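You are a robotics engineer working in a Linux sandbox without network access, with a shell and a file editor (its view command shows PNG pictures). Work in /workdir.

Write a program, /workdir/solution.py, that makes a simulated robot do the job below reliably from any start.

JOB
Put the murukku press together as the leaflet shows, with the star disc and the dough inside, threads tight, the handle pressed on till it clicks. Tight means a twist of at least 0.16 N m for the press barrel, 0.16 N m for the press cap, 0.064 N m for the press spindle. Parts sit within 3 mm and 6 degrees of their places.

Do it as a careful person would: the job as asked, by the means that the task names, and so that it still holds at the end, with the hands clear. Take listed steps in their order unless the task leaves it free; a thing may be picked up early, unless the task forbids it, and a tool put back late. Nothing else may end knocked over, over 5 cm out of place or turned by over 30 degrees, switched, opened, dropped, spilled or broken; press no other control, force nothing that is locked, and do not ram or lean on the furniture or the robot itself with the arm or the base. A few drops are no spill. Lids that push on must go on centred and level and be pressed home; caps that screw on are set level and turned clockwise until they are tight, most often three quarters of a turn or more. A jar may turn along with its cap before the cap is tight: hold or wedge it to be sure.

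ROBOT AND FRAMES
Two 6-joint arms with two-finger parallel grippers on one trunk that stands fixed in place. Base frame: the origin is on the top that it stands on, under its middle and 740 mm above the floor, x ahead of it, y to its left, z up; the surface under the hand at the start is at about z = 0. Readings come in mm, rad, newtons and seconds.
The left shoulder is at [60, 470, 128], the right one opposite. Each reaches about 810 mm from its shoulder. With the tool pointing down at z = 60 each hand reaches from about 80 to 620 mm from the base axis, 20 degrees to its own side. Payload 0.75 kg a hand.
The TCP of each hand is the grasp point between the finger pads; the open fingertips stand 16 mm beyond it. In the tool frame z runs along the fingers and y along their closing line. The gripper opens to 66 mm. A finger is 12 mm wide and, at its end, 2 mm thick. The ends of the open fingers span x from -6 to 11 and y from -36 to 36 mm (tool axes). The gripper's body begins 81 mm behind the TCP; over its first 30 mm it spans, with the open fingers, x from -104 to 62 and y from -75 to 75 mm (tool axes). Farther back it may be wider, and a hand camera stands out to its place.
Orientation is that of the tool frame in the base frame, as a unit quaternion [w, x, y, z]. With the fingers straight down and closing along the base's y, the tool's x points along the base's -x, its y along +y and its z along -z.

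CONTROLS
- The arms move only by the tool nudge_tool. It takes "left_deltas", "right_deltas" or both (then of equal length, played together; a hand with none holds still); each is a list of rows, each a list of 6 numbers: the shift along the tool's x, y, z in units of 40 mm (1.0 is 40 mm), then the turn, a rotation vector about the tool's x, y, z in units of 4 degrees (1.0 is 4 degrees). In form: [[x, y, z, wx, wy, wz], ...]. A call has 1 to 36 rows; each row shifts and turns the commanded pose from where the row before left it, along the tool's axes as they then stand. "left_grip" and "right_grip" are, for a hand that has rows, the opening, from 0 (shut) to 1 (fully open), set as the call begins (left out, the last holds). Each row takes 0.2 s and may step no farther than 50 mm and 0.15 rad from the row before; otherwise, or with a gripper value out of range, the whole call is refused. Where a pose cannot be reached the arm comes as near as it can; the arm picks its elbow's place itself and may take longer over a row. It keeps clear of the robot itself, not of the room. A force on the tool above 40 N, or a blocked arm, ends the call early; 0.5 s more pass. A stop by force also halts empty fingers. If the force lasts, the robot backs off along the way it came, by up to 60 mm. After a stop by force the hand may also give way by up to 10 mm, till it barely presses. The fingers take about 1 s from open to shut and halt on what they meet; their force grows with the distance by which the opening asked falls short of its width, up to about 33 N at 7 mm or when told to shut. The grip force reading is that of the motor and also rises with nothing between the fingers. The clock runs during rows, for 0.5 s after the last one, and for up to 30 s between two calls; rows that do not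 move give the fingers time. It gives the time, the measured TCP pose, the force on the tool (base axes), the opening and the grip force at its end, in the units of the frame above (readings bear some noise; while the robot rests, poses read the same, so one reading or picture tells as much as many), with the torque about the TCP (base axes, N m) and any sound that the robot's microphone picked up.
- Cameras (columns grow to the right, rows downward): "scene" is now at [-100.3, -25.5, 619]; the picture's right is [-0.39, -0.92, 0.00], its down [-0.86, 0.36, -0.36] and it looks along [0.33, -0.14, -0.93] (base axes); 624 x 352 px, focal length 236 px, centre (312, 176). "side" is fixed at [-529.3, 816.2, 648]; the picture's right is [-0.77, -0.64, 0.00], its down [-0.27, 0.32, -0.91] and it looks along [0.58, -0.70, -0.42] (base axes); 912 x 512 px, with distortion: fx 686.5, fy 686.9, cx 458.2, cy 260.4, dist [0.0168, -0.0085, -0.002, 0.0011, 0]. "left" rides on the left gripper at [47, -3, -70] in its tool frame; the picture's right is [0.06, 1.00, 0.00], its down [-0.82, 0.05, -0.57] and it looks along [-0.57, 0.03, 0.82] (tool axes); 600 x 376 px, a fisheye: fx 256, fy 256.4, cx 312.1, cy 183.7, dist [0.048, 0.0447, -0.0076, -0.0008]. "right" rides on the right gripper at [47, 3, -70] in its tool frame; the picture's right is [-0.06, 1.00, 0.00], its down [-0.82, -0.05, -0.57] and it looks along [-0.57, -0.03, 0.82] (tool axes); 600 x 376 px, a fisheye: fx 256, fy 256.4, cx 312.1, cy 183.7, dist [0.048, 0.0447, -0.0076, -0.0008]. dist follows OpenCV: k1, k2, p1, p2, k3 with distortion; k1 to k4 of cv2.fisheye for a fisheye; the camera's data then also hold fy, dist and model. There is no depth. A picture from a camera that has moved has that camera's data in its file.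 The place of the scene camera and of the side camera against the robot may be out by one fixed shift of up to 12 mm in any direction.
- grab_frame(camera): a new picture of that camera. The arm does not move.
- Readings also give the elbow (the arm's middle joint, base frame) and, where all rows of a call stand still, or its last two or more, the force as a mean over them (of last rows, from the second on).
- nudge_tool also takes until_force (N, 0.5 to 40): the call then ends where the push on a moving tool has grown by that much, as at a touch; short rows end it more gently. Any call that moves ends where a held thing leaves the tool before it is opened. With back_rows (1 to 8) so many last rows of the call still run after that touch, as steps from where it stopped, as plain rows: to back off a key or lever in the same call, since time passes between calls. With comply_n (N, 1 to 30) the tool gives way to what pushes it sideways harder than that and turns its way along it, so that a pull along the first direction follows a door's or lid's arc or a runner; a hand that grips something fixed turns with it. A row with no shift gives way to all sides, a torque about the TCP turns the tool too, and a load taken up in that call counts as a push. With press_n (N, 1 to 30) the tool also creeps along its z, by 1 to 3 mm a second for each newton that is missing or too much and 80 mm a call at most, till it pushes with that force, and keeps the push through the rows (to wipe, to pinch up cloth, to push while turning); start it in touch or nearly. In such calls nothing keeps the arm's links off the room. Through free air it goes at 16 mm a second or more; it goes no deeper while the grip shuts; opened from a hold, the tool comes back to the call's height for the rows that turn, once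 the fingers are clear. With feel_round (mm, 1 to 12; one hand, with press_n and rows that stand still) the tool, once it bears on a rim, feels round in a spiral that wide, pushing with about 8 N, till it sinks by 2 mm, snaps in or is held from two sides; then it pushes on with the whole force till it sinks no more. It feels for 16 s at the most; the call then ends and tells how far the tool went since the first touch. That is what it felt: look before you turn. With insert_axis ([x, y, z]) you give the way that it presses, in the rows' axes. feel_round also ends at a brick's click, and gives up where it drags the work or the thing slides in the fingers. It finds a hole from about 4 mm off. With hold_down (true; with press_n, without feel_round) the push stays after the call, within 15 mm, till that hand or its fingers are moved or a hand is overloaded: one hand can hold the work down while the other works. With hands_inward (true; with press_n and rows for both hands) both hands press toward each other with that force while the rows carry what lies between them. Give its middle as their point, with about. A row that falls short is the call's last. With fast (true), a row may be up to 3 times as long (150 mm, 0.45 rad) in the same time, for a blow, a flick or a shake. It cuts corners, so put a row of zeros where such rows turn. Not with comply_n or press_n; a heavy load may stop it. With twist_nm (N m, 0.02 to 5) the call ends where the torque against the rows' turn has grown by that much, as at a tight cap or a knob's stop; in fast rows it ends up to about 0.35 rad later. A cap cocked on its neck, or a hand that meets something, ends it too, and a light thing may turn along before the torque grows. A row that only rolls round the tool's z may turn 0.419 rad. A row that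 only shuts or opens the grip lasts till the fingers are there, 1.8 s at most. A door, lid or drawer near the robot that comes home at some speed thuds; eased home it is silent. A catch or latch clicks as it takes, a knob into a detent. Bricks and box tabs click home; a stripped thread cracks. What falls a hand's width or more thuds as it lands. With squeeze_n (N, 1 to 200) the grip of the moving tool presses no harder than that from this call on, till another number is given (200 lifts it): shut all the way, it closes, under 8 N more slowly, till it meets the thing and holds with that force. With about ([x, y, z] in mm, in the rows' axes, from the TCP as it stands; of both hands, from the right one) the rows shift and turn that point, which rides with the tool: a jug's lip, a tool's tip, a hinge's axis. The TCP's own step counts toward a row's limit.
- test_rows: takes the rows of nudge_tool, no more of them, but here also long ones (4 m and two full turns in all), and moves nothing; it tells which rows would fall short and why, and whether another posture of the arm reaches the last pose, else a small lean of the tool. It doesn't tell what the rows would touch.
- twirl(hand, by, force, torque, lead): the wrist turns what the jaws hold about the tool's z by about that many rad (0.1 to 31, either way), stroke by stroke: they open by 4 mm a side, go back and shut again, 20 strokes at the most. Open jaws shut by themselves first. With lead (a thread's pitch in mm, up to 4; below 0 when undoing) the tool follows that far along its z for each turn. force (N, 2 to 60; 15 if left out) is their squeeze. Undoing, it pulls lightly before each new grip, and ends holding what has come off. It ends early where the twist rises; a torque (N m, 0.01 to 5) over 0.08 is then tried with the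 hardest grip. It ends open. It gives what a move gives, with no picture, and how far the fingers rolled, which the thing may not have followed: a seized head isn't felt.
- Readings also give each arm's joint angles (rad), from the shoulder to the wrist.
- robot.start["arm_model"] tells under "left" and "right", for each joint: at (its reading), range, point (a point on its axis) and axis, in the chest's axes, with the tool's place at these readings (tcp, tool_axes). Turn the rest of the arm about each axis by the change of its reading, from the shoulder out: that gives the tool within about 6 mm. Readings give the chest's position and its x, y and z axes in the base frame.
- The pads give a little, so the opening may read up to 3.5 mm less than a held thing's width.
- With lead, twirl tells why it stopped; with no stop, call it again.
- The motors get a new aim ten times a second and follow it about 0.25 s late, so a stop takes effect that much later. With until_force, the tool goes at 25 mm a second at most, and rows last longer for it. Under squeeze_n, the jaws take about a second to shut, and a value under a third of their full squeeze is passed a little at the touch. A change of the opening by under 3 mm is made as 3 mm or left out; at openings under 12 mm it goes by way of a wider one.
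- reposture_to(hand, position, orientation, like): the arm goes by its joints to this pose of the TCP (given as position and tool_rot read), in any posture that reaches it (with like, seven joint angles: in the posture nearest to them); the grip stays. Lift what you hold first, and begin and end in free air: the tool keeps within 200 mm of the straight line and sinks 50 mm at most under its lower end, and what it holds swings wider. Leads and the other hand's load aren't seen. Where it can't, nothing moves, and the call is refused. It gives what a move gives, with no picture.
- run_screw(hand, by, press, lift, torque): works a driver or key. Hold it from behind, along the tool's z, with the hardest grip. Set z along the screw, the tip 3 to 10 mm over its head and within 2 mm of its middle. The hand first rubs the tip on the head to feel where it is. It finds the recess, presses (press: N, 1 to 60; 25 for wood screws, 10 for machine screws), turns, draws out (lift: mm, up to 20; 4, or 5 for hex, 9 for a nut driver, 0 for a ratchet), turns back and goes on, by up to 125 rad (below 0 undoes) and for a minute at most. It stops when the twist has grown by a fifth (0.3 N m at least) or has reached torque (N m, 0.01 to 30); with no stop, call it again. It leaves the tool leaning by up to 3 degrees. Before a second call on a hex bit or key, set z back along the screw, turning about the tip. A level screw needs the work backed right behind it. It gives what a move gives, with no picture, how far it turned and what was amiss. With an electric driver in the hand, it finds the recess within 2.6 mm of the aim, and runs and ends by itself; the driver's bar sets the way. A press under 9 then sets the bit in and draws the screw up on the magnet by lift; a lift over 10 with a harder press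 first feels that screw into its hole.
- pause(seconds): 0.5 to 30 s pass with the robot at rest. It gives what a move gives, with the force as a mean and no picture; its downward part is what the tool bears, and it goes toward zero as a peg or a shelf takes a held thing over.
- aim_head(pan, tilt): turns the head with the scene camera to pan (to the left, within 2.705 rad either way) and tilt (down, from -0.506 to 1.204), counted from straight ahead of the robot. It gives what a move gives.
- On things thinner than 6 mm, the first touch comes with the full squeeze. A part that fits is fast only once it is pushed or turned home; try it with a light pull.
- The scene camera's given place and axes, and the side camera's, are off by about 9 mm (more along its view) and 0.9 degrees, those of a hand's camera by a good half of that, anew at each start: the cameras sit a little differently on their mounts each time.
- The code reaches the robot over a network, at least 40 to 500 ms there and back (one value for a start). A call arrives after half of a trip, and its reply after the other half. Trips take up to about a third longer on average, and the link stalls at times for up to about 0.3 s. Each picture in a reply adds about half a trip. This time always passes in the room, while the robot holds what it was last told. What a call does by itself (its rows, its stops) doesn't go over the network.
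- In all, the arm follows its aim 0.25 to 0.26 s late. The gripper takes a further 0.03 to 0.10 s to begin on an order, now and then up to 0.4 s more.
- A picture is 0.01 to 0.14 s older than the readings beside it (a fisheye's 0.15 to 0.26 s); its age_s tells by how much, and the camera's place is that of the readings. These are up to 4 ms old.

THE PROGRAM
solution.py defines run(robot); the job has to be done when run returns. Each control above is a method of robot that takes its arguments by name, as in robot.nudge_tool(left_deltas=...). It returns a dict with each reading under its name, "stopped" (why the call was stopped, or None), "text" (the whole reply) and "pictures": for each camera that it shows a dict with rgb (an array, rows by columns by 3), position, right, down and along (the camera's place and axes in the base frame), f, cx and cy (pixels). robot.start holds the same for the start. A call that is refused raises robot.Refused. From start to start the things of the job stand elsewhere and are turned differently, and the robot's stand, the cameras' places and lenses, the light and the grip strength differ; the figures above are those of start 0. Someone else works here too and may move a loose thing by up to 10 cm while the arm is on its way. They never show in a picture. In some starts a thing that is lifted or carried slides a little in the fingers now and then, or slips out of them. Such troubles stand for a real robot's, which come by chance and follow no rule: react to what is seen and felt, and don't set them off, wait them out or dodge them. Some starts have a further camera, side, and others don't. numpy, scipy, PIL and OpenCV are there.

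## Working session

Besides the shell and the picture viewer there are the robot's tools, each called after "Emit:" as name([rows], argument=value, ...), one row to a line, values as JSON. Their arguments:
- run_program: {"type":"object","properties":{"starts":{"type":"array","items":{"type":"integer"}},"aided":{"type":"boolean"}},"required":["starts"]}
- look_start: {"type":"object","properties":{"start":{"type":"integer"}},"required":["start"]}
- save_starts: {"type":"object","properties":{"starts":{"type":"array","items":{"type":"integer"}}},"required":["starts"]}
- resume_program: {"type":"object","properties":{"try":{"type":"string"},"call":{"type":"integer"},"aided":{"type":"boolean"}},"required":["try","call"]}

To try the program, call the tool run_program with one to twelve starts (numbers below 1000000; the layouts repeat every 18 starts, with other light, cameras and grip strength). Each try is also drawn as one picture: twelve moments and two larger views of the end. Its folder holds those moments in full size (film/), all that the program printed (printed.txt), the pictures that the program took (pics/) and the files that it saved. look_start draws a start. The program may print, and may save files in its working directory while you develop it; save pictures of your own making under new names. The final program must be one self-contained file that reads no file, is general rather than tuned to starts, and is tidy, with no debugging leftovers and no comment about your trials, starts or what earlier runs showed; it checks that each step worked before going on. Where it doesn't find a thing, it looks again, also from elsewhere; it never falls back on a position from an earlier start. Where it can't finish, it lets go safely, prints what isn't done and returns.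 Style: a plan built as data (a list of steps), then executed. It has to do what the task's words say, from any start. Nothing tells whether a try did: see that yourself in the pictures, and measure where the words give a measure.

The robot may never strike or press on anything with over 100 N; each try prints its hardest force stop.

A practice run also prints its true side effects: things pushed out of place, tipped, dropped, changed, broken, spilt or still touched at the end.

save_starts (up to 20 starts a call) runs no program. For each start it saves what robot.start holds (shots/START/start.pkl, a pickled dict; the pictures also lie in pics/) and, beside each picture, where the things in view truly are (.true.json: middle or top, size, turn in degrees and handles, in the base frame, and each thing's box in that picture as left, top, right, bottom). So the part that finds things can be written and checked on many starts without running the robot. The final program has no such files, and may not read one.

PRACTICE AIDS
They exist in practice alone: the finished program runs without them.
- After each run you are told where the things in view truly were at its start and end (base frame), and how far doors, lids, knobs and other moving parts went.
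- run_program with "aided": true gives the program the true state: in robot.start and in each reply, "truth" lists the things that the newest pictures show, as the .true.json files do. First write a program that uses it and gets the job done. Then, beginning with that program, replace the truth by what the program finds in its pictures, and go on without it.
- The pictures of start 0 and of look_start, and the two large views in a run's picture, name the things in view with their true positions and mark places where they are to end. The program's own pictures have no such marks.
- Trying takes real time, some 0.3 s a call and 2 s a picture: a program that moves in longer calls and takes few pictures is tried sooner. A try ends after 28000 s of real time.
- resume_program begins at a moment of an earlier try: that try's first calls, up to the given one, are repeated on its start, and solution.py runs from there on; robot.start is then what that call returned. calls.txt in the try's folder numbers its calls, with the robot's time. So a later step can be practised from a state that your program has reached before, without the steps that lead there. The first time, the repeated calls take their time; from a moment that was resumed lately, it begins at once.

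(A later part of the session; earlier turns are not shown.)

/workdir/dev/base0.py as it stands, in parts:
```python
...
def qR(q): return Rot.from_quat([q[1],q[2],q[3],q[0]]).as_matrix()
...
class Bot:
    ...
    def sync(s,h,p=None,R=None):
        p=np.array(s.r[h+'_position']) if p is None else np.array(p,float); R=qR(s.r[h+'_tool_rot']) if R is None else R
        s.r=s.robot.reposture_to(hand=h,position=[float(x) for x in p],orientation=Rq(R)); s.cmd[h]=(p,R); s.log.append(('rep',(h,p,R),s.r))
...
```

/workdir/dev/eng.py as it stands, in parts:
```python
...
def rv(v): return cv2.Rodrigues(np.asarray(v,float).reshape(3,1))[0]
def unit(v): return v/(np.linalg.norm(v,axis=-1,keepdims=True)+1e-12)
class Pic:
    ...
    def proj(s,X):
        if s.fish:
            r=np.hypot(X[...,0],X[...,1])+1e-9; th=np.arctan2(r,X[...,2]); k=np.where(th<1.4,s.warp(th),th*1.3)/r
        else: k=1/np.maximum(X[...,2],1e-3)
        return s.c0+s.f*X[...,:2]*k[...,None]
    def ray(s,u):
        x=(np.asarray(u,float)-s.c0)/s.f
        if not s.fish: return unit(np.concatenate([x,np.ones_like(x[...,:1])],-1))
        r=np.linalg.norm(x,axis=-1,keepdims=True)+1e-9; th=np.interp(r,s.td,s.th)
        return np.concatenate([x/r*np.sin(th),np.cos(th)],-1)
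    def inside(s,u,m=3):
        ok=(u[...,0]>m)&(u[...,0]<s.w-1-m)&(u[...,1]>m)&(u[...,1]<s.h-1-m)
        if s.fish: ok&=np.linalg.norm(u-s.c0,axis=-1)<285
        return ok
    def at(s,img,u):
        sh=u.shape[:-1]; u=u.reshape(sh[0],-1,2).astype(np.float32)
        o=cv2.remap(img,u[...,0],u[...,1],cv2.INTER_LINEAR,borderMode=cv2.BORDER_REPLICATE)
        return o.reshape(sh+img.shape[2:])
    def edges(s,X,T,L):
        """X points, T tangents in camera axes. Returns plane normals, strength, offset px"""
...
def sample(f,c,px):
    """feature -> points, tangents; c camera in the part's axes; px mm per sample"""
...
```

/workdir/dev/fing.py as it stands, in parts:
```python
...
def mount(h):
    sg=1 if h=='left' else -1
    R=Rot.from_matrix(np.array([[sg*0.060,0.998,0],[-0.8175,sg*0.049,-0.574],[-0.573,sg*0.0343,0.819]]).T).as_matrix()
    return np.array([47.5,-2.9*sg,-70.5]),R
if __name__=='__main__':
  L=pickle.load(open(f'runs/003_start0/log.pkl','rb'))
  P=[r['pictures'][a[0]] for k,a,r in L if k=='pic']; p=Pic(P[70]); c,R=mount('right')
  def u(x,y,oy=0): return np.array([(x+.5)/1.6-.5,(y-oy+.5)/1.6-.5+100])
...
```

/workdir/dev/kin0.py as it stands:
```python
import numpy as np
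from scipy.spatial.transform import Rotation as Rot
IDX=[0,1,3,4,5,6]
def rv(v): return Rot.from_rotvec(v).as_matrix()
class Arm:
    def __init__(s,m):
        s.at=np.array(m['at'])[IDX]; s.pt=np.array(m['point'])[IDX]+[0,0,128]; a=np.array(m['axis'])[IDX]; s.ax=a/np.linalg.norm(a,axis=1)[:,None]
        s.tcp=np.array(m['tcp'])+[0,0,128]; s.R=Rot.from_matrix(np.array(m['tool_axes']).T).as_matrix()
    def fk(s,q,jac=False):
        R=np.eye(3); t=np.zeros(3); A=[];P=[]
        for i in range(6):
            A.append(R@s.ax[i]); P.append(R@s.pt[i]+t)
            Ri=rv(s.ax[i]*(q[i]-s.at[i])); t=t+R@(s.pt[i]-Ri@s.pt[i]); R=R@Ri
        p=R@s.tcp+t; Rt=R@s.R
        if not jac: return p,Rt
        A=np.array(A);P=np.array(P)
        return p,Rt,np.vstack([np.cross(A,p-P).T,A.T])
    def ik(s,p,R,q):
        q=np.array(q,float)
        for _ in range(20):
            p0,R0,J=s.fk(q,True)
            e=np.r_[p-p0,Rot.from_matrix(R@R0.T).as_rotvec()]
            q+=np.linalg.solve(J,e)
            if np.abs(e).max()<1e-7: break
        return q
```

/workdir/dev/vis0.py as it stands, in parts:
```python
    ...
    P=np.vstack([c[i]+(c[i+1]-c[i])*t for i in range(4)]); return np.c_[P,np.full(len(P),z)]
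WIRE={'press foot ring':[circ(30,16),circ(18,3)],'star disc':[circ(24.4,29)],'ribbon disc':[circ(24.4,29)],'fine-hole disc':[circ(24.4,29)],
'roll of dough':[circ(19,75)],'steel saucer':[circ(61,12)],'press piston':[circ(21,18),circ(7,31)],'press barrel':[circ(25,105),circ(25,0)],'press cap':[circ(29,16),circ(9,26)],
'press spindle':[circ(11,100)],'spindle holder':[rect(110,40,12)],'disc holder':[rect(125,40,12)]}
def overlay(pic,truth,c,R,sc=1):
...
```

```bash
cd /workdir && cat > dev/fing2.py <<'EOF'
import sys,pickle; sys.path.insert(0,'dev')
from fing import *
Q0=np.array([[9.5,.46,18.8],[.66,.27,17.6],[-21.2,6.2,-45],[19.3,16.9,-25]])
SEG=[(0,1,.2,.8,3),(1,2,.04,.75,24),(0,3,.05,.7,20)]
def pts(Q,w):
    P=[];T=[];N=[]
    for sg in (1,-1):
        for k,(i,j,a,b,n) in enumerate(SEG):
            t=np.linspace(a,b,n)[:,None]; P.append((Q[i]+(Q[j]-Q[i])*t+[0,w/2,0])*[1,sg,1]); T.append(np.tile(unit(Q[j]-Q[i])*[1,sg,1]*sg*(1,1,-1)[k],(n,1)))
    return np.vstack(P),np.vstack(T)
def coarse(p,w,c,R,Q):
    P,T=pts(Q,w); g=np.arange(-9,9.1,1); D=np.stack(np.meshgrid(g,g,g),-1).reshape(-1,3)
    X=(P-c)@R; t=unit(p.proj(X+T@R*.1)-p.proj(X)); n=np.c_[t[:,1],-t[:,0]]
    u=p.proj(X[None]-(D@R)[:,None]); Y=np.log(p.rgb.max(2).astype(np.float32)+8)
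    s=np.clip(p.at(Y,u+2.5*n)-p.at(Y,u-2.5*n),-.5,.5).mean(1)
    return D[s.argmax()],s.max(),s.min()
groups=[]
for st in range(18):
    S=pickle.load(open(f'shots/{st}/start.pkl','rb'))
    for h in ('left','right'):
        g=[(Pic(S['pictures'][h]),S[h+'_width'])]
        if st<3:
            L=pickle.load(open(f'runs/003_start{st}/log.pkl','rb'))
            A=[(Pic(r['pictures'][h]),a[1][h+'_width']) for k,a,r in L if k=='pic' and a[0]==h]
            g+=A[:6]+A[-5:-2]
        groups.append((h,g))
X=np.zeros((len(groups),6)); Q=Q0.copy()
for i,(h,g) in enumerate(groups):
    d,a,b=coarse(*g[0],*mount(h),Q); X[i,:3]=d
    if i<3: print(d,a,b)
for L in (5,3,2,2):
    M=[]
    for i,(h,g) in enumerate(groups):
        c,R=mount(h); c=c+X[i,:3]; R=rv(X[i,3:]/57.3)@R
        for p,w in g:
            P,T=pts(Q,w); m,b,off,e=p.edges((P-c)@R,T@R,L); M.append((i,h,w,m,b>3))
    def res(x):
        Q=x[:12].reshape(4,3); Y=x[12:].reshape(-1,6); o=[(Y/[3,3,3,.3,.3,.3]).ravel(),[Q[2,2]+45,Q[3,2]+25]]
        for i,h,w,m,ok in M:
            c,R=mount(h); P,T=pts(Q,w); r=256*(unit((P-c-Y[i,:3])@(rv(Y[i,3:]/57.3)@R))*m).sum(1)*ok/.4
            o.append(r/(1+(r/2)**2)**.25)
        return np.concatenate(o)
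    s=least_squares(res,np.r_[Q.ravel(),X.ravel()],max_nfev=5); Q=s.x[:12].reshape(4,3); X=s.x[12:].reshape(-1,6)
    print(L,Q.ravel(),np.median(abs(s.fun))*.4)
print(X[::2].mean(0),X[1::2].mean(0),X.std(0),np.linalg.norm(X[:,:3],axis=1)); print(X[:6])
pickle.dump((Q,X),open('dev/mounts.pkl','wb'))
ims=[]
for i,j in ((0,2),(1,-2)):
    h,g=groups[i]; p,w=g[j]; c,R=mount(h); im=cv2.resize((255*(p.rgb[...,::-1]/255.)**.6).astype(np.uint8),None,fx=2,fy=2,interpolation=cv2.INTER_CUBIC)
    for u in p.proj((pts(Q,w)[0]-c-X[i,:3])@(rv(X[i,3:]/57.3)@R)): cv2.circle(im,tuple(np.round(u*2+.5).astype(int)),1,(0,255,0),-1)
    ims.append(im[200:,250:1000])
cv2.imwrite('v/a.png',np.hstack(ims))
EOF
time python3 dev/fing2.py
```

```text
[ 9. -9.  9.] 0.052637104 -0.5
[-7.  7.  3.] 0.08667741 -0.4976568
[-1.  9. -9.] 0.058635794 -0.5
5 [ 13.8   -1.04  19.38   3.77  -0.28  18.71 -20.33   6.93 -49.61  25.45  21.8  -33.53] 0.0
3 [ 14.04  -1.27  16.48   3.84  -0.48  14.59 -18.57   6.57 -46.5   24.07  15.2  -27.29] 0.0
2 [ 14.45  -1.64  14.55   4.26  -0.66  13.21 -18.4    6.52 -45.85  23.86  14.2  -25.85] 0.0
2 [ 14.8   -1.98  13.76   4.38  -0.79  12.96 -18.14   6.38 -45.78  24.2   14.46 -26.48] 0.0
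[ 1.98 -0.06  0.52 -0.04  0.15  0.17] [-1.98  1.23  0.62  0.12 -0.15 -0.06] [6.86 6.22 5.71 0.28 0.39 0.61] [15.23  9.47 10.81 11.9  15.69  7.78 13.82 12.48  9.29 10.06  9.41 19.48  8.4   4.98 13.95  8.19  7.08  8.97  9.67 10.01  9.65  6.27  6.77  5.1
 13.07 10.32  5.16 12.68 16.07  6.72 10.27 14.43 12.71  9.8  11.1   7.02]
[[10.62 -7.05  8.33  0.07  0.3   1.83]
 [-2.84  8.45  3.18  0.68 -0.64  0.56]
 [ 1.21  8.13 -7.03 -0.4   0.68  0.15]
 [-5.42  8.68 -6.08  0.02 -0.62 -0.28]
 [10.3   9.36 -7.23 -0.3   0.46  1.22]
 [-0.56 -4.67 -6.2   0.15 -0.43 -0.02]]
real	1m41.167s
user	1m43.151s
sys	0m1.097s
```

View /workdir/v/a.png

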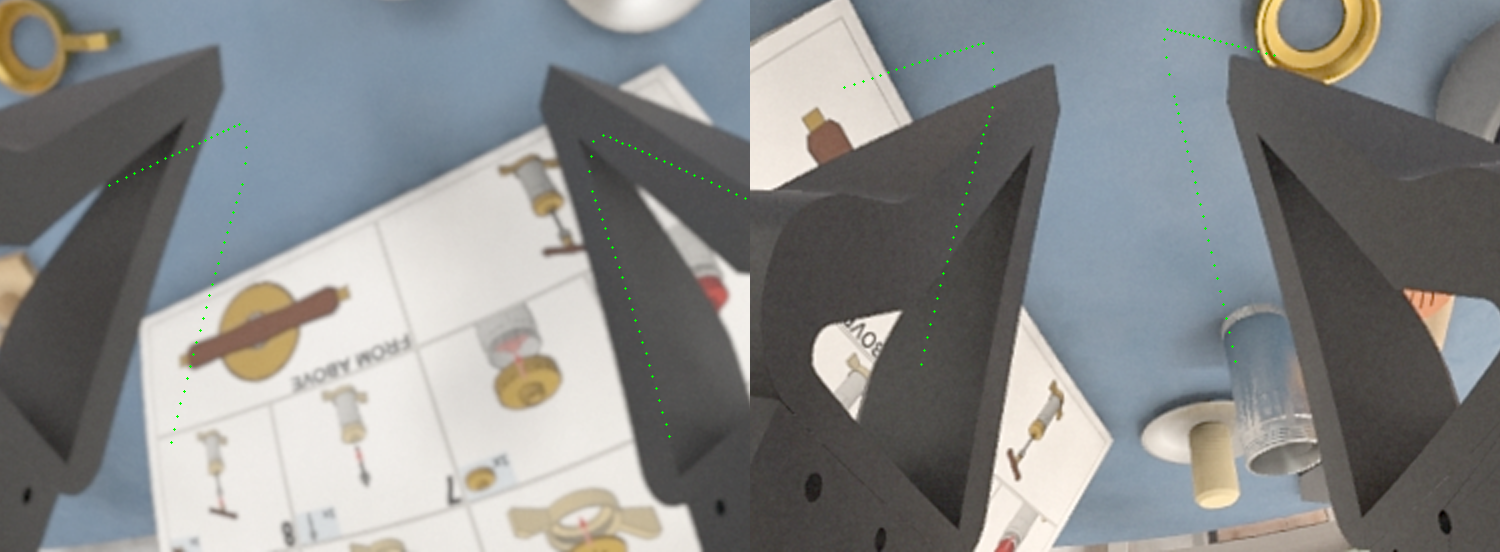

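```bash
cd /workdir && sed -i 's/s=np.clip(p.at(Y,u+2.5\*n)-p.at(Y,u-2.5\*n),-.5,.5)/s=np.clip(p.at(Y,u-2.5*n)-p.at(Y,u+2.5*n),-.5,.5)/' dev/fing2.py && time python3 dev/fing2.py
```

```text
[ 1. -2. -7.] 0.5 -0.052637104
[ 0. -4. -3.] 0.4976568 -0.08667741
[ 5. -1. -3.] 0.5 -0.058635794
5 [  8.67   0.43  16.48  -1.04  -0.13  14.94 -23.82   6.26 -46.74  16.42  19.47 -24.29] 0.07837737800927463
3 [  8.7    0.43  16.38  -1.02  -0.14  14.95 -23.36   6.13 -45.43  16.5   20.29 -25.42] 0.07329413679693064
2 [  8.71   0.42  16.34  -1.03  -0.13  14.95 -23.28   6.1  -45.33  16.51  20.22 -25.42] 0.07297479347933804
2 [  8.71   0.42  16.32  -1.03  -0.13  14.94 -23.29   6.1  -45.35  16.5   20.21 -25.38] 0.0720205767360662
[-1.23  0.45  1.61 -0.22  0.01 -0.28] [ 1.23  0.33 -1.25  0.2  -0.    0.13] [3.71 3.15 5.03 0.35 0.26 0.56] [ 7.52  4.67  6.87  4.04  7.76  3.87 10.05  4.67  6.43  3.09  5.17  5.03  7.14  8.72  6.2   4.29  9.05  6.76  7.78  6.87 10.13  3.37  6.24  8.21
  2.95  7.25  6.8   4.66  9.68 14.34  4.55  7.77  3.78  7.81  8.48  5.39]
[[-1.04 -1.92 -7.19 -0.16 -0.18 -0.01]
 [-1.68 -2.78 -3.36  0.57  0.27  0.02]
 [ 3.32 -1.89 -5.71  0.03  0.49 -0.75]
 [-2.3   2.89  1.64 -0.01  0.58 -0.03]
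 [ 4.24 -5.62 -3.25 -0.38  0.27 -0.34]
 [ 2.16  0.73  3.13  0.37 -0.08 -0.22]]
real	1m40.754s
user	1m42.869s
sys	0m0.887s
```

```bash
cd /workdir && cat > dev/posefit.py <<'EOF'
import sys,pickle,os; sys.path.insert(0,'dev')
from fing import *
from kin0 import Arm,IDX
Q,MX=pickle.load(open('dev/mounts.pkl','rb'))
def true_mount(st,h):
    x=MX[2*st+(h=='right')]; c,R=mount(h); return c+x[:3],rv(x[3:]/57.3)@R
def board(a,b,z):
    c=[(a,b),(-a,b),(-a,-b),(a,-b)]
    return [['-',c[i]+(z,),c[(i+1)%4]+(z,)] for i in range(4)]
DISC=dict(f=[['o',24.3,29]],s=[('t',0,24.3,26,29)])
SH={'press foot ring':dict(f=[['o',30,16],['o',30,0],['o',18,3],['o',28.3,16],['|',30,0,16]],s=[('t',25.3,30,0,13),('t',28,30,13,16),('t',18,30,0,3),('b',(30,-4.5,0),(62,4.5,22)),('b',(-62,-4.5,0),(-30,4.5,22))]),
'star disc':dict(f=[['o',24.3,29]],s=DISC['s']),'ribbon disc':dict(f=[['o',24.3,29]],s=DISC['s']),'fine-hole disc':dict(f=[['o',24.3,29]],s=DISC['s']),
'roll of dough':dict(f=[['o',17,75],['|',19,10,70]],s=[('t',0,19,5,72),('t',0,17,72,75)]),
'steel saucer':dict(f=[['o',61,12]],s=[('t',0,60,9,12)][:0]),
'press piston':dict(f=[['o',21,18],['o',21,0],['o',7.5,31],['|',21,0,18]],s=[('t',0,21,0,18),('t',0,7.5,18,31)]),
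'press barrel':dict(f=[['o',24,105],['o',22.5,105],['o',24,0],['|',25,15,90]],s=[('t',22.5,24,0,105),('t',22.5,25,12,93)]),
'press cap':dict(f=[['o',28.5,16],['o',29.3,0],['o',9.3,26],['o',6.6,26],['|',29.3,0,15]],s=[('t',0,28.5,0,16),('t',6,9.3,16,26)]),
'press spindle':dict(f=[['o',11,100],['o',11,82],['|',11,82,100],['|',3.8,40,80],['|',3.8,101,112]],s=[('t',0,11,82,100),('t',0,3.8,12,113),('t',0,15,12,38)]),
'press handle':dict(f=[],s=[('b',(-55,-9,27),(55,9,45))]),
'spindle holder':dict(f=board(110,40,12),s=[('b',(-110,-40,0),(110,40,12))]),
'disc holder':dict(f=board(125,40,12),s=[('b',(-125,-40,0),(125,40,12))]),
'mast':dict(f=[['o',45,0],['|',45,0,40]],s=[('t',0,45,0,45),('t',0,32,45,110),('b',(-60,-22,110),(22,22,300)),('b',(-120,-22,300),(-10,22,600))])}
if os.path.exists('dev/shapes.pkl'): SH=pickle.load(open('dev/shapes.pkl','rb'))
def things(truth):
    o={t['name']:(np.array([t['centre'][0],t['centre'][1],0.]),rv([0,0,np.radians(t['yaw'])])) for t in truth if t['name'] in SH}
    o['mast']=(np.zeros(3),np.eye(3)); return o
def fmask(p,w,c,R):
    m=np.zeros((p.h,p.w),np.uint8)
    poly=np.array([Q[0],Q[3]+[1,-3,3],[22,50,-22],[22,55,-60],[-30,60,-66],[-30,7,-66],Q[2],Q[1],Q[0]])
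    D=np.vstack([a+(b-a)*np.linspace(0,1,12)[:,None] for a,b in zip(poly[:-1],poly[1:])])
    for sg in (1,-1):
        u=p.proj(((D+[0,w/2,0])*[1,sg,1]-c)@R); cv2.fillPoly(m,[np.round(np.clip(u,-2000,2000)).astype(np.int32)],1)
    return cv2.dilate(m,np.ones((9,9),np.uint8))
def hidden(Xw,c,TH):
    h=np.zeros(len(Xw),bool)
    for n,(t,R) in TH.items():
        P=(Xw-t)@R; cl=(c-t)@R
        for s in SH[n]['s']: h|=(tube_hit if s[0]=='t' else box_hit)(P,cl,*s[1:])
    return h
def model_pts(p,c,R,TH,maxd=420):
    X=[];T=[];I=[]
    for n,(t,Ro) in TH.items():
        d=np.linalg.norm(t-c)
        if d>maxd: continue
        for k,f in enumerate(SH[n]['f']):
            P,Tn=sample(f,(c-t)@Ro,3*d/p.f[0]); X.append(P@Ro.T+t); T.append(Tn@Ro.T); I+=[(n,k)]*len(P)
    X=np.vstack(X);T=np.vstack(T); u=p.proj((X-c)@R); ok=p.inside(u)
    ok[ok]=p.mask[u[ok,1].astype(int),u[ok,0].astype(int)]==0
    ok[ok]=~hidden(X[ok],c,TH)
    return X[ok],T[ok],[i for i,o in zip(I,ok) if o]
def coarse(p,c,R,TH):
    im=cv2.GaussianBlur(p.rgb.astype(np.float32),(0,0),1.5)+5; W=np.clip((np.log(im[...,0]/im[...,2])+.35)/.35,0,1); W[p.mask>0]=.5
    W[~p.inside(np.stack(np.meshgrid(np.arange(p.w),np.arange(p.h)),-1))]=.5; W=cv2.GaussianBlur(W-.5,(0,0),2)
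    lab=np.zeros((p.h,p.w),np.uint8); bad=lab.copy()
    for n,(t,Ro) in TH.items():
        for s in SH[n]['s']+([('t',0,61,11,12)] if 'saucer' in n else []):
            if s[0]=='t': P=np.vstack([sample(['o',s[2],z],None,3)[0] for z in s[3:5]])
            else: P=np.array([[x,y,z] for x in np.linspace(s[1][0],s[2][0],5) for y in (s[1][1],s[2][1]) for z in (s[1][2],s[2][2])])
            X=(P@Ro.T+t-c)@R
            if unit(X)[:,2].min()<.2: continue
            cv2.fillConvexPoly(bad if n in('mast','press barrel') else lab,cv2.convexHull(p.proj(X).astype(np.int32)),1)
    k=lambda n:cv2.getStructuringElement(2,(n,n))
    ins=(lab>0)&(cv2.erode(lab,k(19))==0)&(bad==0); out=(lab==0)&(cv2.dilate(lab,k(19))>0)&(bad==0)
    U=np.argwhere(ins|out)[::23]; sg=np.where(ins[U[:,0],U[:,1]],1,-1); D=p.ray(U[:,::-1].astype(float))
    if len(D)<20: return R
    best=np.zeros(3)
    for st,n in ((1.6,5),(.5,2)):
        g=np.arange(-n,n+1)*st; H=best+np.stack(np.meshgrid(g,g,g),-1).reshape(-1,3)
        u=p.proj(np.einsum('nj,hjk->hnk',D,Rot.from_rotvec(H/57.3).as_matrix()))
        best=H[((p.at(W,u)*p.inside(u,0))@sg).argmax()]
    return R@rv(best/57.3)
def refine(p,c,R,TH,c0,Ls=(9,6,4,3,2)):
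    for L in Ls:
        X,T,I=model_pts(p,c,R,TH)
        if len(X)<30: return None
        m,b,off,e=p.edges((X-c)@R,T@R,L); w0=np.clip((b-2)/6,0,1)
        for it in range(5):
            Y=(X-c)@R; d=np.linalg.norm(Y,axis=1); r=256*(Y*m).sum(1)/d; mw=m@R.T
            J=256*np.c_[-mw,-np.cross(X-c,mw)]/d[:,None]; w=w0/(1+(r/(.25*L))**2)**2
            H=J.T@(J*w[:,None])+np.diag([.02]*3+[0.1]*3); g=J.T@(w*r)+np.r_[.02*(c-c0),0,0,0]
            dx=-np.linalg.solve(H,g); c=c+dx[:3]; R=rv(dx[3:])@R
    return dict(c=c,R=R,H=H,X=X,I=I,m=m,w=w,r=r,w0=w0,e=e,q=(w0*(abs(r)<1)).mean())
def draw(p,f,sc=2):
    im=cv2.resize(p.rgb[...,::-1].copy(),None,fx=sc,fy=sc,interpolation=cv2.INTER_CUBIC)
    for u,r,w in zip(p.proj((f['X']-f['c'])@f['R']),f['r'],f['w0']): cv2.circle(im,tuple(np.round((u+.5)*sc-.5).astype(int)),1,(0,255,0) if abs(r)<1 and w>.3 else (255,0,255),-1)
    return im
def load(st,run='003'):
    L=pickle.load(open(f'runs/{run}_start{st}/log.pkl','rb')); TH=things(L[0][2]['truth']+L[-1][2]['truth']); V=[]
    for k,a,r in L:
        if k=='pic' and a[0]!='scene':
            h=a[0]; p=Pic(r['pictures'][h]); mc,mR=true_mount(st,h); p.mask=fmask(p,a[1][h+'_width'],mc,mR)
            Rt=qR(a[1][h+'_tool_rot']); pt=np.array(a[1][h+'_position'])
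            V.append(dict(h=h,p=p,c=pt+Rt@mc,R=Rt@mR,pt=pt,Rt=Rt,mc=mc,mR=mR,q=np.array(a[1][h+'_joint angles'])[IDX],st=st,TH=TH,model=L[0][2]['arm_model'][h],force=a[1][h+'_force']))
    return V
if __name__=='__main__':
    out=[];ims=[]
    for st in range(3):
        for i,v in enumerate(load(st)):
            p=v.pop('p'); f=refine(p,v['c'],coarse(p,v['c'],v['R'],v['TH']),v['TH'],v['c']); v['fit']=f; v['i']=i; out.append(v)
            if f and st==0 and i in (1,4,39,45): ims.append(draw(p,f,1.6))
    pickle.dump(out,open('dev/fits.pkl','wb'))
    print(np.array([v['fit']['q'] if v['fit'] else 0 for v in out]))
    cv2.imwrite('v/a.png',np.vstack([np.hstack(ims[:2]),np.hstack(ims[2:])]))
EOF
time python3 dev/posefit.py
```

```text
[0.63 0.67 0.62 0.78 0.72 0.82 0.71 0.91 0.73 0.73 0.79 0.87 0.72 0.69 0.64 0.84 0.74 0.65 0.73 0.83 0.83 0.75 0.69 0.7  0.68 0.69 0.69 0.7  0.69
 0.69 0.69 0.78 0.66 0.68 0.69 0.79 0.79 0.72 0.78 0.8  0.73 0.73 0.74 0.84 0.69 0.7  0.64 0.73 0.83 0.64 0.8  0.71 0.74 0.73 0.75 0.78 0.73 0.82
 0.83 0.83 0.82 0.81 0.82 0.83 0.82 0.81 0.79 0.77 0.78 0.83 0.76 0.86 0.96 0.81 0.88 0.66 1.   0.79 0.71 0.75 1.   0.89 0.77 0.91 0.79 0.81 0.71
 0.58 0.78 0.78 0.82 0.79 0.67 0.68 0.69 0.64 0.67 0.67 0.68 0.69 0.7  0.69 0.74 0.48 0.67 0.79 0.71 0.79 0.72 0.8  0.71 0.85 0.73 0.71 0.65 0.87
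 0.78 0.75 0.81 0.8  0.78 0.86 0.73 0.77 0.7  0.82 0.87 0.67 0.72 0.63 0.72 0.61 0.71 0.71 0.68 0.66 0.66 0.7  0.72 0.66 0.86 0.72 0.83 0.81 0.91
 0.83 0.74 0.76 0.87 0.79 0.8  0.78 0.77 0.8  0.88 0.91 0.82 0.89 0.9  0.73 0.83 0.84 0.78 0.8  0.82 0.75 0.72 0.8  0.78 0.78 0.77 0.76 0.77 0.54
 0.81 0.77 0.62 0.55 0.67 0.9  0.84 0.72 0.76 0.79 0.69 0.7  0.74 0.68 0.63 0.71 0.75 0.81 0.71 0.79 0.75 0.89 0.68 0.68 0.67 0.74 0.69 0.71 0.68
 0.68 0.7  0.69 0.68 0.7  0.63 0.68]
real	0m36.834s
user	0m54.247s
sys	0m1.421s
```

View /workdir/v/a.png

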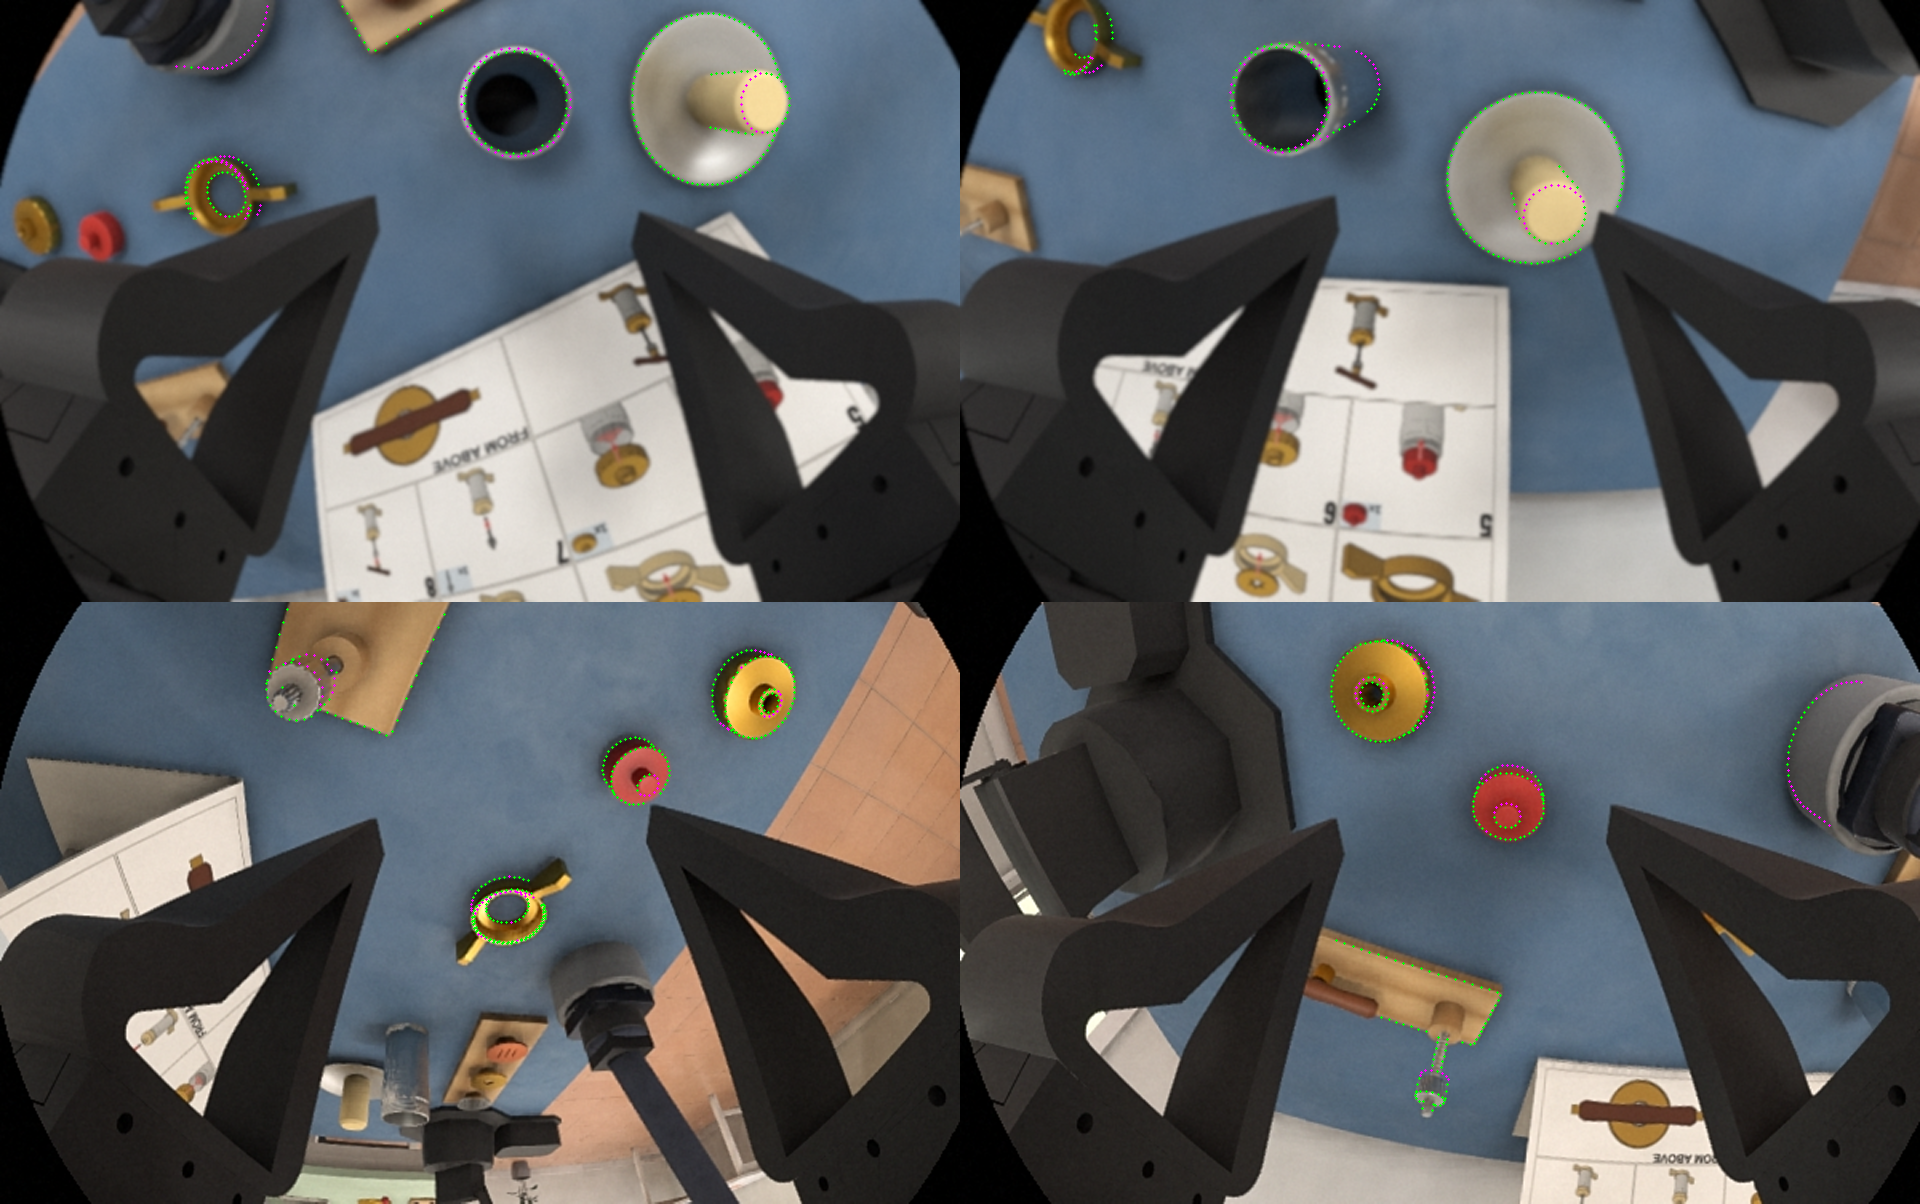

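```bash
cd /workdir && cat > /tmp/a.py <<'EOF'
import sys,pickle; sys.path.insert(0,'dev')
from posefit import *
np.set_printoptions(precision=1,suppress=True,linewidth=170)
F=pickle.load(open('dev/fits.pkl','rb'))
for v in F:
    f=v['fit']
    if v['st']!=0 or v['i']%35>=31: continue
    C=np.linalg.inv(f['H']); Rt=f['R']@v['mR'].T; pt=f['c']-Rt@v['mc']
    arm=Arm(v['model']); dq=arm.ik(pt,Rt,v['q'])-v['q']; w=Rot.from_matrix(Rt@v['Rt'].T).as_rotvec()*57.3
    if np.sqrt(np.trace(C[:3,:3]))<0.9: print(v['h'][0],v['i'],'q',v['q'],'dp',pt-v['pt'],'w',w,'wtool',v['Rt'].T@w,'dq',dq*57.3)
EOF
python3 /tmp/a.py
```

```text
l 1 q [ 1.2  0.2  1.4 -0.   1.7  0.6] dp [-7.5 -0.8  1.8] w [-3.3  4.1  0.2] wtool [4.9 1.7 0.7] dq [-1.4 -1.5  1.6  4.8 -1.5 -1.5]
l 6 q [ 1.1 -0.2  2.  -0.   1.3 -0.6] dp [-7.6 -1.5  2.4] w [-3.3  4.   1.2] wtool [ 3.4 -3.8 -1.6] dq [-2.  -1.2  0.9  5.5 -0.6 -2. ]
l 14 q [ 1.1 -0.   1.7  0.1  1.5 -1.6] dp [-7.5 -1.8  3.5] w [-3.   4.5  0.9] wtool [-1.1 -5.3 -0.5] dq [-1.8 -0.9  0.7  5.3 -0.4 -1.8]
l 19 q [ 1.2 -0.3  2.   0.2  1.4  1.4] dp [-7.9 -1.   5.1] w [-3.   4.3  1.1] wtool [ 2.2  4.8 -0.9] dq [-2.  -1.4  1.1  5.2 -0.7 -2. ]
l 22 q [ 1.2  0.1  1.7  0.   1.4 -0.2] dp [-6.1 -1.   1.8] w [-3.2  4.6  1. ] wtool [ 5.1 -2.3 -0.9] dq [-1.9 -1.   1.1  5.6 -1.  -2.1]
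l 23 q [ 1.2  0.1  1.7  0.   1.4 -0.2] dp [-6.1 -1.1  2.3] w [-2.8  4.6  1. ] wtool [ 5.1 -2.  -0.8] dq [-1.9 -1.   1.   5.5 -0.9 -2.1]
l 24 q [ 1.2  0.1  1.7  0.   1.4 -0.2] dp [-6.3 -1.   2. ] w [-3.   4.6  1. ] wtool [ 5.1 -2.2 -0.8] dq [-2.  -0.9  1.   5.6 -0.9 -2.1]
l 25 q [ 1.2  0.1  1.7  0.   1.4 -0.2] dp [-6.2 -1.3  2.7] w [-3.   4.6  1. ] wtool [ 5.  -2.1 -0.8] dq [-2.  -1.   0.9  5.5 -0.8 -2. ]
l 26 q [ 1.2  0.1  1.7  0.   1.4 -0.2] dp [-6.  -1.2  2.5] w [-2.9  4.6  1. ] wtool [ 5.1 -2.1 -0.9] dq [-2.  -1.   0.9  5.5 -0.8 -2. ]
l 27 q [ 1.2  0.1  1.7  0.   1.4 -0.2] dp [-6.6 -1.2  3.2] w [-2.8  4.4  1. ] wtool [ 4.9 -2.  -0.8] dq [-1.9 -1.   0.7  5.3 -0.7 -1.9]
l 28 q [ 1.2  0.1  1.7  0.   1.4 -0.2] dp [-6.  -1.3  2.2] w [-2.9  4.6  1.1] wtool [ 5.1 -2.  -0.9] dq [-2.  -0.9  0.9  5.4 -0.8 -2.1]
l 29 q [ 1.2  0.1  1.7  0.   1.4 -0.2] dp [-6.  -1.4  2. ] w [-3.   4.5  1.1] wtool [ 5.  -2.2 -0.9] dq [-1.9 -1.   1.   5.4 -0.8 -2.1]
l 30 q [ 1.2  0.1  1.7  0.   1.4 -0.2] dp [-6.3 -1.   2.4] w [-3.1  4.6  1. ] wtool [ 5.1 -2.3 -0.8] dq [-2.  -1.1  1.1  5.5 -0.9 -2.1]
```

```bash
cd /workdir && cat > dev/errmodel.py <<'EOF'
import sys,pickle; sys.path.insert(0,'dev')
from posefit import *
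np.set_printoptions(precision=1,suppress=True,linewidth=170)
F=pickle.load(open('dev/fits.pkl','rb'))
for st in range(3):
  for h in ('left','right'):
    V=[v for v in F if v['st']==st and v['h']==h and v['i']%35<23 and v['fit'] and v['fit']['q']>.6]
    arm=Arm(V[0]['model'])
    for v in V:
        C=np.linalg.inv(v['fit']['H'])+np.diag([.5**2]*3+[.003**2]*3); v['W']=np.linalg.cholesky(np.linalg.inv(C)).T
        v['good']=np.sqrt(np.trace(C[:3,:3]))<2.5
    def err(x,v,mode):
        p,R=arm.fk(v['q']+x[:6]/57.3); p=p+R@x[6:9]*mode[0]+x[12:15]*mode[2]; R=R@rv(x[9:12]/57.3*mode[1])
        return np.r_[v['fit']['c']-p-R@v['mc'],Rot.from_matrix(v['fit']['R']@(R@v['mR']).T).as_rotvec()]
    print(st,h,len(V),sum(v['good'] for v in V))
    for mode in ((0,0,0),(1,1,0),(1,1,1)):
        s=least_squares(lambda x:np.concatenate([v['W']@err(x,v,mode) for v in V]+[x/30]),np.zeros(15),loss='soft_l1')
        E=np.array([err(s.x,v,mode) for v in V if v['good']])*[1,1,1,57.3,57.3,57.3]
        print('  ',mode,'chi',round(np.sqrt(np.mean(s.fun**2)),2),s.x,'rms',np.round(np.sqrt((E**2).mean(0)),2).tolist())
EOF
python3 dev/errmodel.py
```

```text
0 left 23 23
   (0, 0, 0) chi 1.59 [-1.7 -1.1  0.8  5.1 -0.6 -1.6  0.   0.   0.   0.   0.   0.   0.   0.   0. ] rms [2.02, 2.11, 1.65, 0.37, 0.44, 0.16]
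   (1, 1, 0) chi 1.4 [-1.6 -0.9  1.1  5.1 -0.9 -0.8  0.2  0.2 -2.4  0.1 -0.3  0.8  0.   0.   0. ] rms [1.97, 2.03, 1.46, 0.37, 0.4, 0.17]
   (1, 1, 1) chi 1.09 [-1.5 -0.3 -0.   5.1 -0.6 -0.7 -0.4  0.1 -2.7  0.1 -0.2  0.8 -1.2  4.4 -2.8] rms [1.51, 1.88, 1.45, 0.36, 0.4, 0.17]
0 right 23 11
   (0, 0, 0) chi 0.9 [-0.3  0.2 -0.1  1.3  0.1  2.2  0.   0.   0.   0.   0.   0.   0.   0.   0. ] rms [1.18, 1.67, 0.87, 0.29, 0.31, 0.12]
   (1, 1, 0) chi 0.85 [-0.2  0.2 -0.5  1.2  0.5  1.1  0.4 -0.1  1.4 -0.1 -0.3  1.1  0.   0.   0. ] rms [1.39, 1.51, 0.89, 0.26, 0.32, 0.1]
   (1, 1, 1) chi 0.84 [-0.3  0.3 -0.7  1.2  0.7  1.1  0.2 -0.1 -0.3 -0.1 -0.2  1.1 -0.9 -0.2 -3. ] rms [1.19, 1.44, 0.89, 0.26, 0.3, 0.09]
1 left 22 19
   (0, 0, 0) chi 1.46 [ 1.   0.1  0.5 -0.  -2.  -1.2  0.   0.   0.   0.   0.   0.   0.   0.   0. ] rms [1.56, 1.54, 0.96, 0.24, 0.34, 0.15]
   (1, 1, 0) chi 1.39 [ 1.   0.1  0.7 -0.1 -2.  -0.6 -0.5 -0.5 -1.   0.  -0.3  0.6  0.   0.   0. ] rms [1.47, 1.62, 0.94, 0.25, 0.27, 0.16]
   (1, 1, 1) chi 0.78 [ 0.1  0.4 -0.2 -0.3 -1.6 -1.  -0.3  0.2  0.8  0.1 -0.2  1.  -7.   0.3 -1. ] rms [0.79, 0.97, 0.81, 0.22, 0.18, 0.14]
1 right 23 22
   (0, 0, 0) chi 1.17 [ 1.1  0.5 -0.4 -2.2 -0.6  0.9  0.   0.   0.   0.   0.   0.   0.   0.   0. ] rms [2.07, 2.15, 1.04, 0.51, 0.44, 0.17]
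   (1, 1, 0) chi 1.12 [ 1.1  0.4 -0.5 -2.3 -0.4  0.4 -0.7  0.2  1.  -0.1 -0.   0.4  0.   0.   0. ] rms [2.2, 2.15, 1.02, 0.48, 0.43, 0.17]
   (1, 1, 1) chi 0.94 [ 0.6  0.3 -0.4 -2.5 -0.5  0.2 -0.3 -0.1  2.4 -0.2 -0.2  0.2 -4.1  2.2  1.7] rms [1.33, 2.09, 1.03, 0.46, 0.33, 0.16]
2 left 23 21
   (0, 0, 0) chi 0.9 [-0.5 -0.3  0.1  2.1 -0.3 -2.7  0.   0.   0.   0.   0.   0.   0.   0.   0. ] rms [1.12, 0.88, 0.96, 0.18, 0.28, 0.16]
   (1, 1, 0) chi 0.74 [-0.4 -0.2 -0.3  1.9  0.2 -1.3  0.7  0.2  1.9  0.2 -0.2  1.3  0.   0.   0. ] rms [0.8, 0.74, 0.82, 0.12, 0.2, 0.14]
   (1, 1, 1) chi 0.66 [-0.4 -0.  -0.9  1.9  0.5 -1.3  0.4  0.1 -0.   0.2 -0.2  1.3 -0.5  1.6 -3.9] rms [0.87, 0.48, 0.69, 0.11, 0.21, 0.13]
2 right 22 17
   (0, 0, 0) chi 2.38 [-1.8  0.1 -0.3  1.3  2.5  0.3  0.   0.   0.   0.   0.   0.   0.   0.   0. ] rms [3.22, 4.0, 1.15, 0.68, 0.49, 0.3]
   (1, 1, 0) chi 2.15 [-1.7  0.  -0.1  1.1  2.5  0.2 -1.  -1.  -0.8 -0.4 -0.1  0.2  0.   0.   0. ] rms [2.6, 3.53, 1.17, 0.52, 0.42, 0.25]
   (1, 1, 1) chi 1.49 [-0.2 -0.2  0.5  1.5  2.2  0.9 -0.3  0.2  0.2 -0.2 -0.2  0.9 11.4 -2.   2.3] rms [1.74, 3.49, 0.98, 0.51, 0.37, 0.26]
```

```bash
cd /workdir && cat > dev/shapeba.py <<'EOF'
import sys,pickle; sys.path.insert(0,'dev')
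from posefit import *
import posefit, scipy.sparse as sp, scipy.sparse.linalg as spl
np.set_printoptions(precision=2,suppress=True,linewidth=170)
F=pickle.load(open('dev/fits.pkl','rb')); V=[]
for st in range(3): V+=load(st)
for v,f in zip(V,F): v['fit']=f['fit']; v['i']=f['i']
V=[v for v in V if v['fit'] and v['fit']['q']>.55 and (v['i']%35<23)]
# close views of the first probe
import json,glob
T0=json.load(open('shots/0/pics/000_scene.true.json'))['things']
for fn in sorted(glob.glob('runs/002_start0/pics/0[2-5]*.json')):
    d=json.load(open(fn)); d['rgb']=cv2.imread(fn[:-4]+'png')[...,::-1].copy(); h=fn.split('_')[-1][:-5]; p=Pic(d); mc,mR=true_mount(0,h); p.mask=fmask(p,66,mc,mR)
    c0,R0=mount(h); Rt=p.R@R0.T; c=p.c+Rt@(mc-c0); TH=dict(V[0]['TH'])
    if int(fn.split('/')[-1][:3])>35: TH.pop('press piston')
    V.append(dict(p=p,st=0,TH=TH,h=h,i=-1,fit=refine(p,c,coarse(p,c,Rt@mR,TH),TH,c)))
OB={(v['st'],n):[t.copy(),R.copy(),t.copy(),R.copy()] for v in V for n,(t,R) in v['TH'].items()}
SH['mast']['f']=[['o',50,0],['|',50,0,40],['o',50,45]]
SH['press spindle']['f']=[['o',10.8,100],['o',10.8,82],['|',10.8,82,100],['|',3.8,40,80],['|',3.8,101,112],['o',15,38]]
for n in ('spindle holder','disc holder'): SH[n]['f']+=board(110 if n[0]=='s' else 125,40,0)
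for rnd,L in enumerate((5,4,3,3,2.5,2,2,2)):
    idx={}
    def col(k): return idx.setdefault(k,len(idx))
    rows_=[];cols=[];vals=[];rr=[];n0=0; stat={}
    for vi,v in enumerate(V):
        p=v['p']; c,R=v['fit']['c'],v['fit']['R']; TH={n:OB[v['st'],n][:2] for n in v['TH']}
        X,T,I=model_pts(p,c,R,TH,330)
        if not len(X): continue
        m,b,off,e=p.edges((X-c)@R,T@R,L); d=np.linalg.norm(X-c,axis=1); mw=256*m@R.T/d[:,None]; r=((X-c)*mw).sum(1)
        w=np.sqrt(np.clip((b-2)/6,0,1))/(1+(r/(.3*L))**2); ii=n0+np.arange(len(X)); n0+=len(X); rr.append(r*w)
        def add(sel,k,val): rows_.append(ii[sel]); cols.append(np.full(sel.sum(),col(k))); vals.append((val*w)[sel])
        J=np.c_[-mw,-np.cross(X-c,mw)/57.3]; al=np.ones(len(X),bool)
        for k in range(6): add(al,('v',vi,k),J[:,k])
        for n,k in set(I):
            sel=np.array([i==(n,k) for i in I]); t=TH[n][0]; D=X-t
            add(sel,('o',v['st'],n,0),mw[:,0]); add(sel,('o',v['st'],n,1),mw[:,1])
            f=SH[n]['f'][k]; stat.setdefault((n,k),[]).append(np.c_[r,b][sel])
            if f[0]=='-': add(sel,('o',v['st'],n,2),np.cross(D,mw)[:,2]/57.3); add(sel,('f',n,k//4,'z'),mw[:,2])
            else:
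                add(sel,('f',n,k,'r'),(unit(D*[1,1,0])*mw).sum(1))
                if f[0]=='o': add(sel,('f',n,k,'z'),mw[:,2])
    A=sp.csr_matrix((np.concatenate(vals),(np.concatenate(rows_),np.concatenate(cols))),shape=(n0,len(idx))); H=(A.T@A).toarray(); g=A.T@np.concatenate(rr)
    for k,i in idx.items():
        if k[0]=='o':
            t,R,t0,R0=OB[k[1],k[2]]; e=np.r_[(t-t0)[:2],Rot.from_matrix(R@R0.T).as_rotvec()[2]*57.3][k[3]]; H[i,i]+=100; g[i]+=100*e
        elif k[0]=='f':
            f=SH[k[1]]['f'][k[2]*(4 if SH[k[1]]['f'][k[2]][0]=='-' else 1)]; z=f[2] if f[0]=='o' else f[1][2] if f[0]=='-' else None
            H[i,i]+=1e5 if k[3]=='z' and z==0 else 3
        else: H[i,i]+=.02
    x=-np.linalg.solve(H,g)
    for k,i in idx.items():
        if k[0]=='v':
            f=V[k[1]]['fit']
            if k[2]<3: f['c']=f['c']+np.eye(3)[k[2]]*x[i]
            else: f['R']=rv(np.eye(3)[k[2]-3]*x[i]/57.3)@f['R']
        elif k[0]=='o':
            o=OB[k[1],k[2]]
            if k[3]<2: o[0][k[3]]+=x[i]
            else: o[1]=rv([0,0,x[i]/57.3])@o[1]
        elif SH[k[1]]['f'][k[2]][0]=='-':
            if k[2]==0:
                for f in SH[k[1]]['f'][:4]: f[1]=f[1][:2]+(f[1][2]+x[i],); f[2]=f[2][:2]+(f[2][2]+x[i],)
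        else:
            f=SH[k[1]]['f'][k[2]]
            if k[3]=='r': f[1]+=x[i]
            elif f[2]!=0: f[2]+=x[i]
    if rnd==2:
        SH['mast']['s'][0]=('t',0,SH['mast']['f'][0][1]-1,0,SH['mast']['f'][2][2]-1)
    for n in SH:
        SH[n]['s']=[s for s in SH[n]['s']]
for (n,k),s in sorted(stat.items()):
    s=np.vstack(s); f=SH[n]['f'][k]; print(n,f[0],np.array(f[1:]).ravel(),len(s),'inl %.2f med|r| %.2f b %.0f'%((abs(s[:,0])<.7).mean(),np.median(abs(s[:,0])),np.median(s[:,1])))
out=[]
for v in V:
    if v['i']>=0:
        TH={n:OB[v['st'],n][:2] for n in v['TH']}; v['fit']=refine(v['p'],v['fit']['c'],v['fit']['R'],TH,v['fit']['c'],(2,2)); v['TH']=TH; out.append({k:x for k,x in v.items() if k!='p'})
pickle.dump(out,open('dev/fits2.pkl','wb')); pickle.dump((SH,OB,[(v['st'],v['h'],v['i'],v['p'].d,v['fit']['c'],v['fit']['R']) for v in V if v['fit']]),open('dev/ba.pkl','wb'))
EOF
time python3 dev/shapeba.py
```

```text
Traceback (most recent call last):
  File "/workdir/dev/shapeba.py", line 27, in <module>
    X,T,I=model_pts(p,c,R,TH,330)
          ~~~~~~~~~^^^^^^^^^^^^^^
  File "/workdir/dev/posefit.py", line 47, in model_pts
    X=np.vstack(X);T=np.vstack(T); u=p.proj((X-c)@R); ok=p.inside(u)
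ValueError: need at least one array to concatenate

real	0m3.934s
user	0m3.535s
sys	0m1.026s
```

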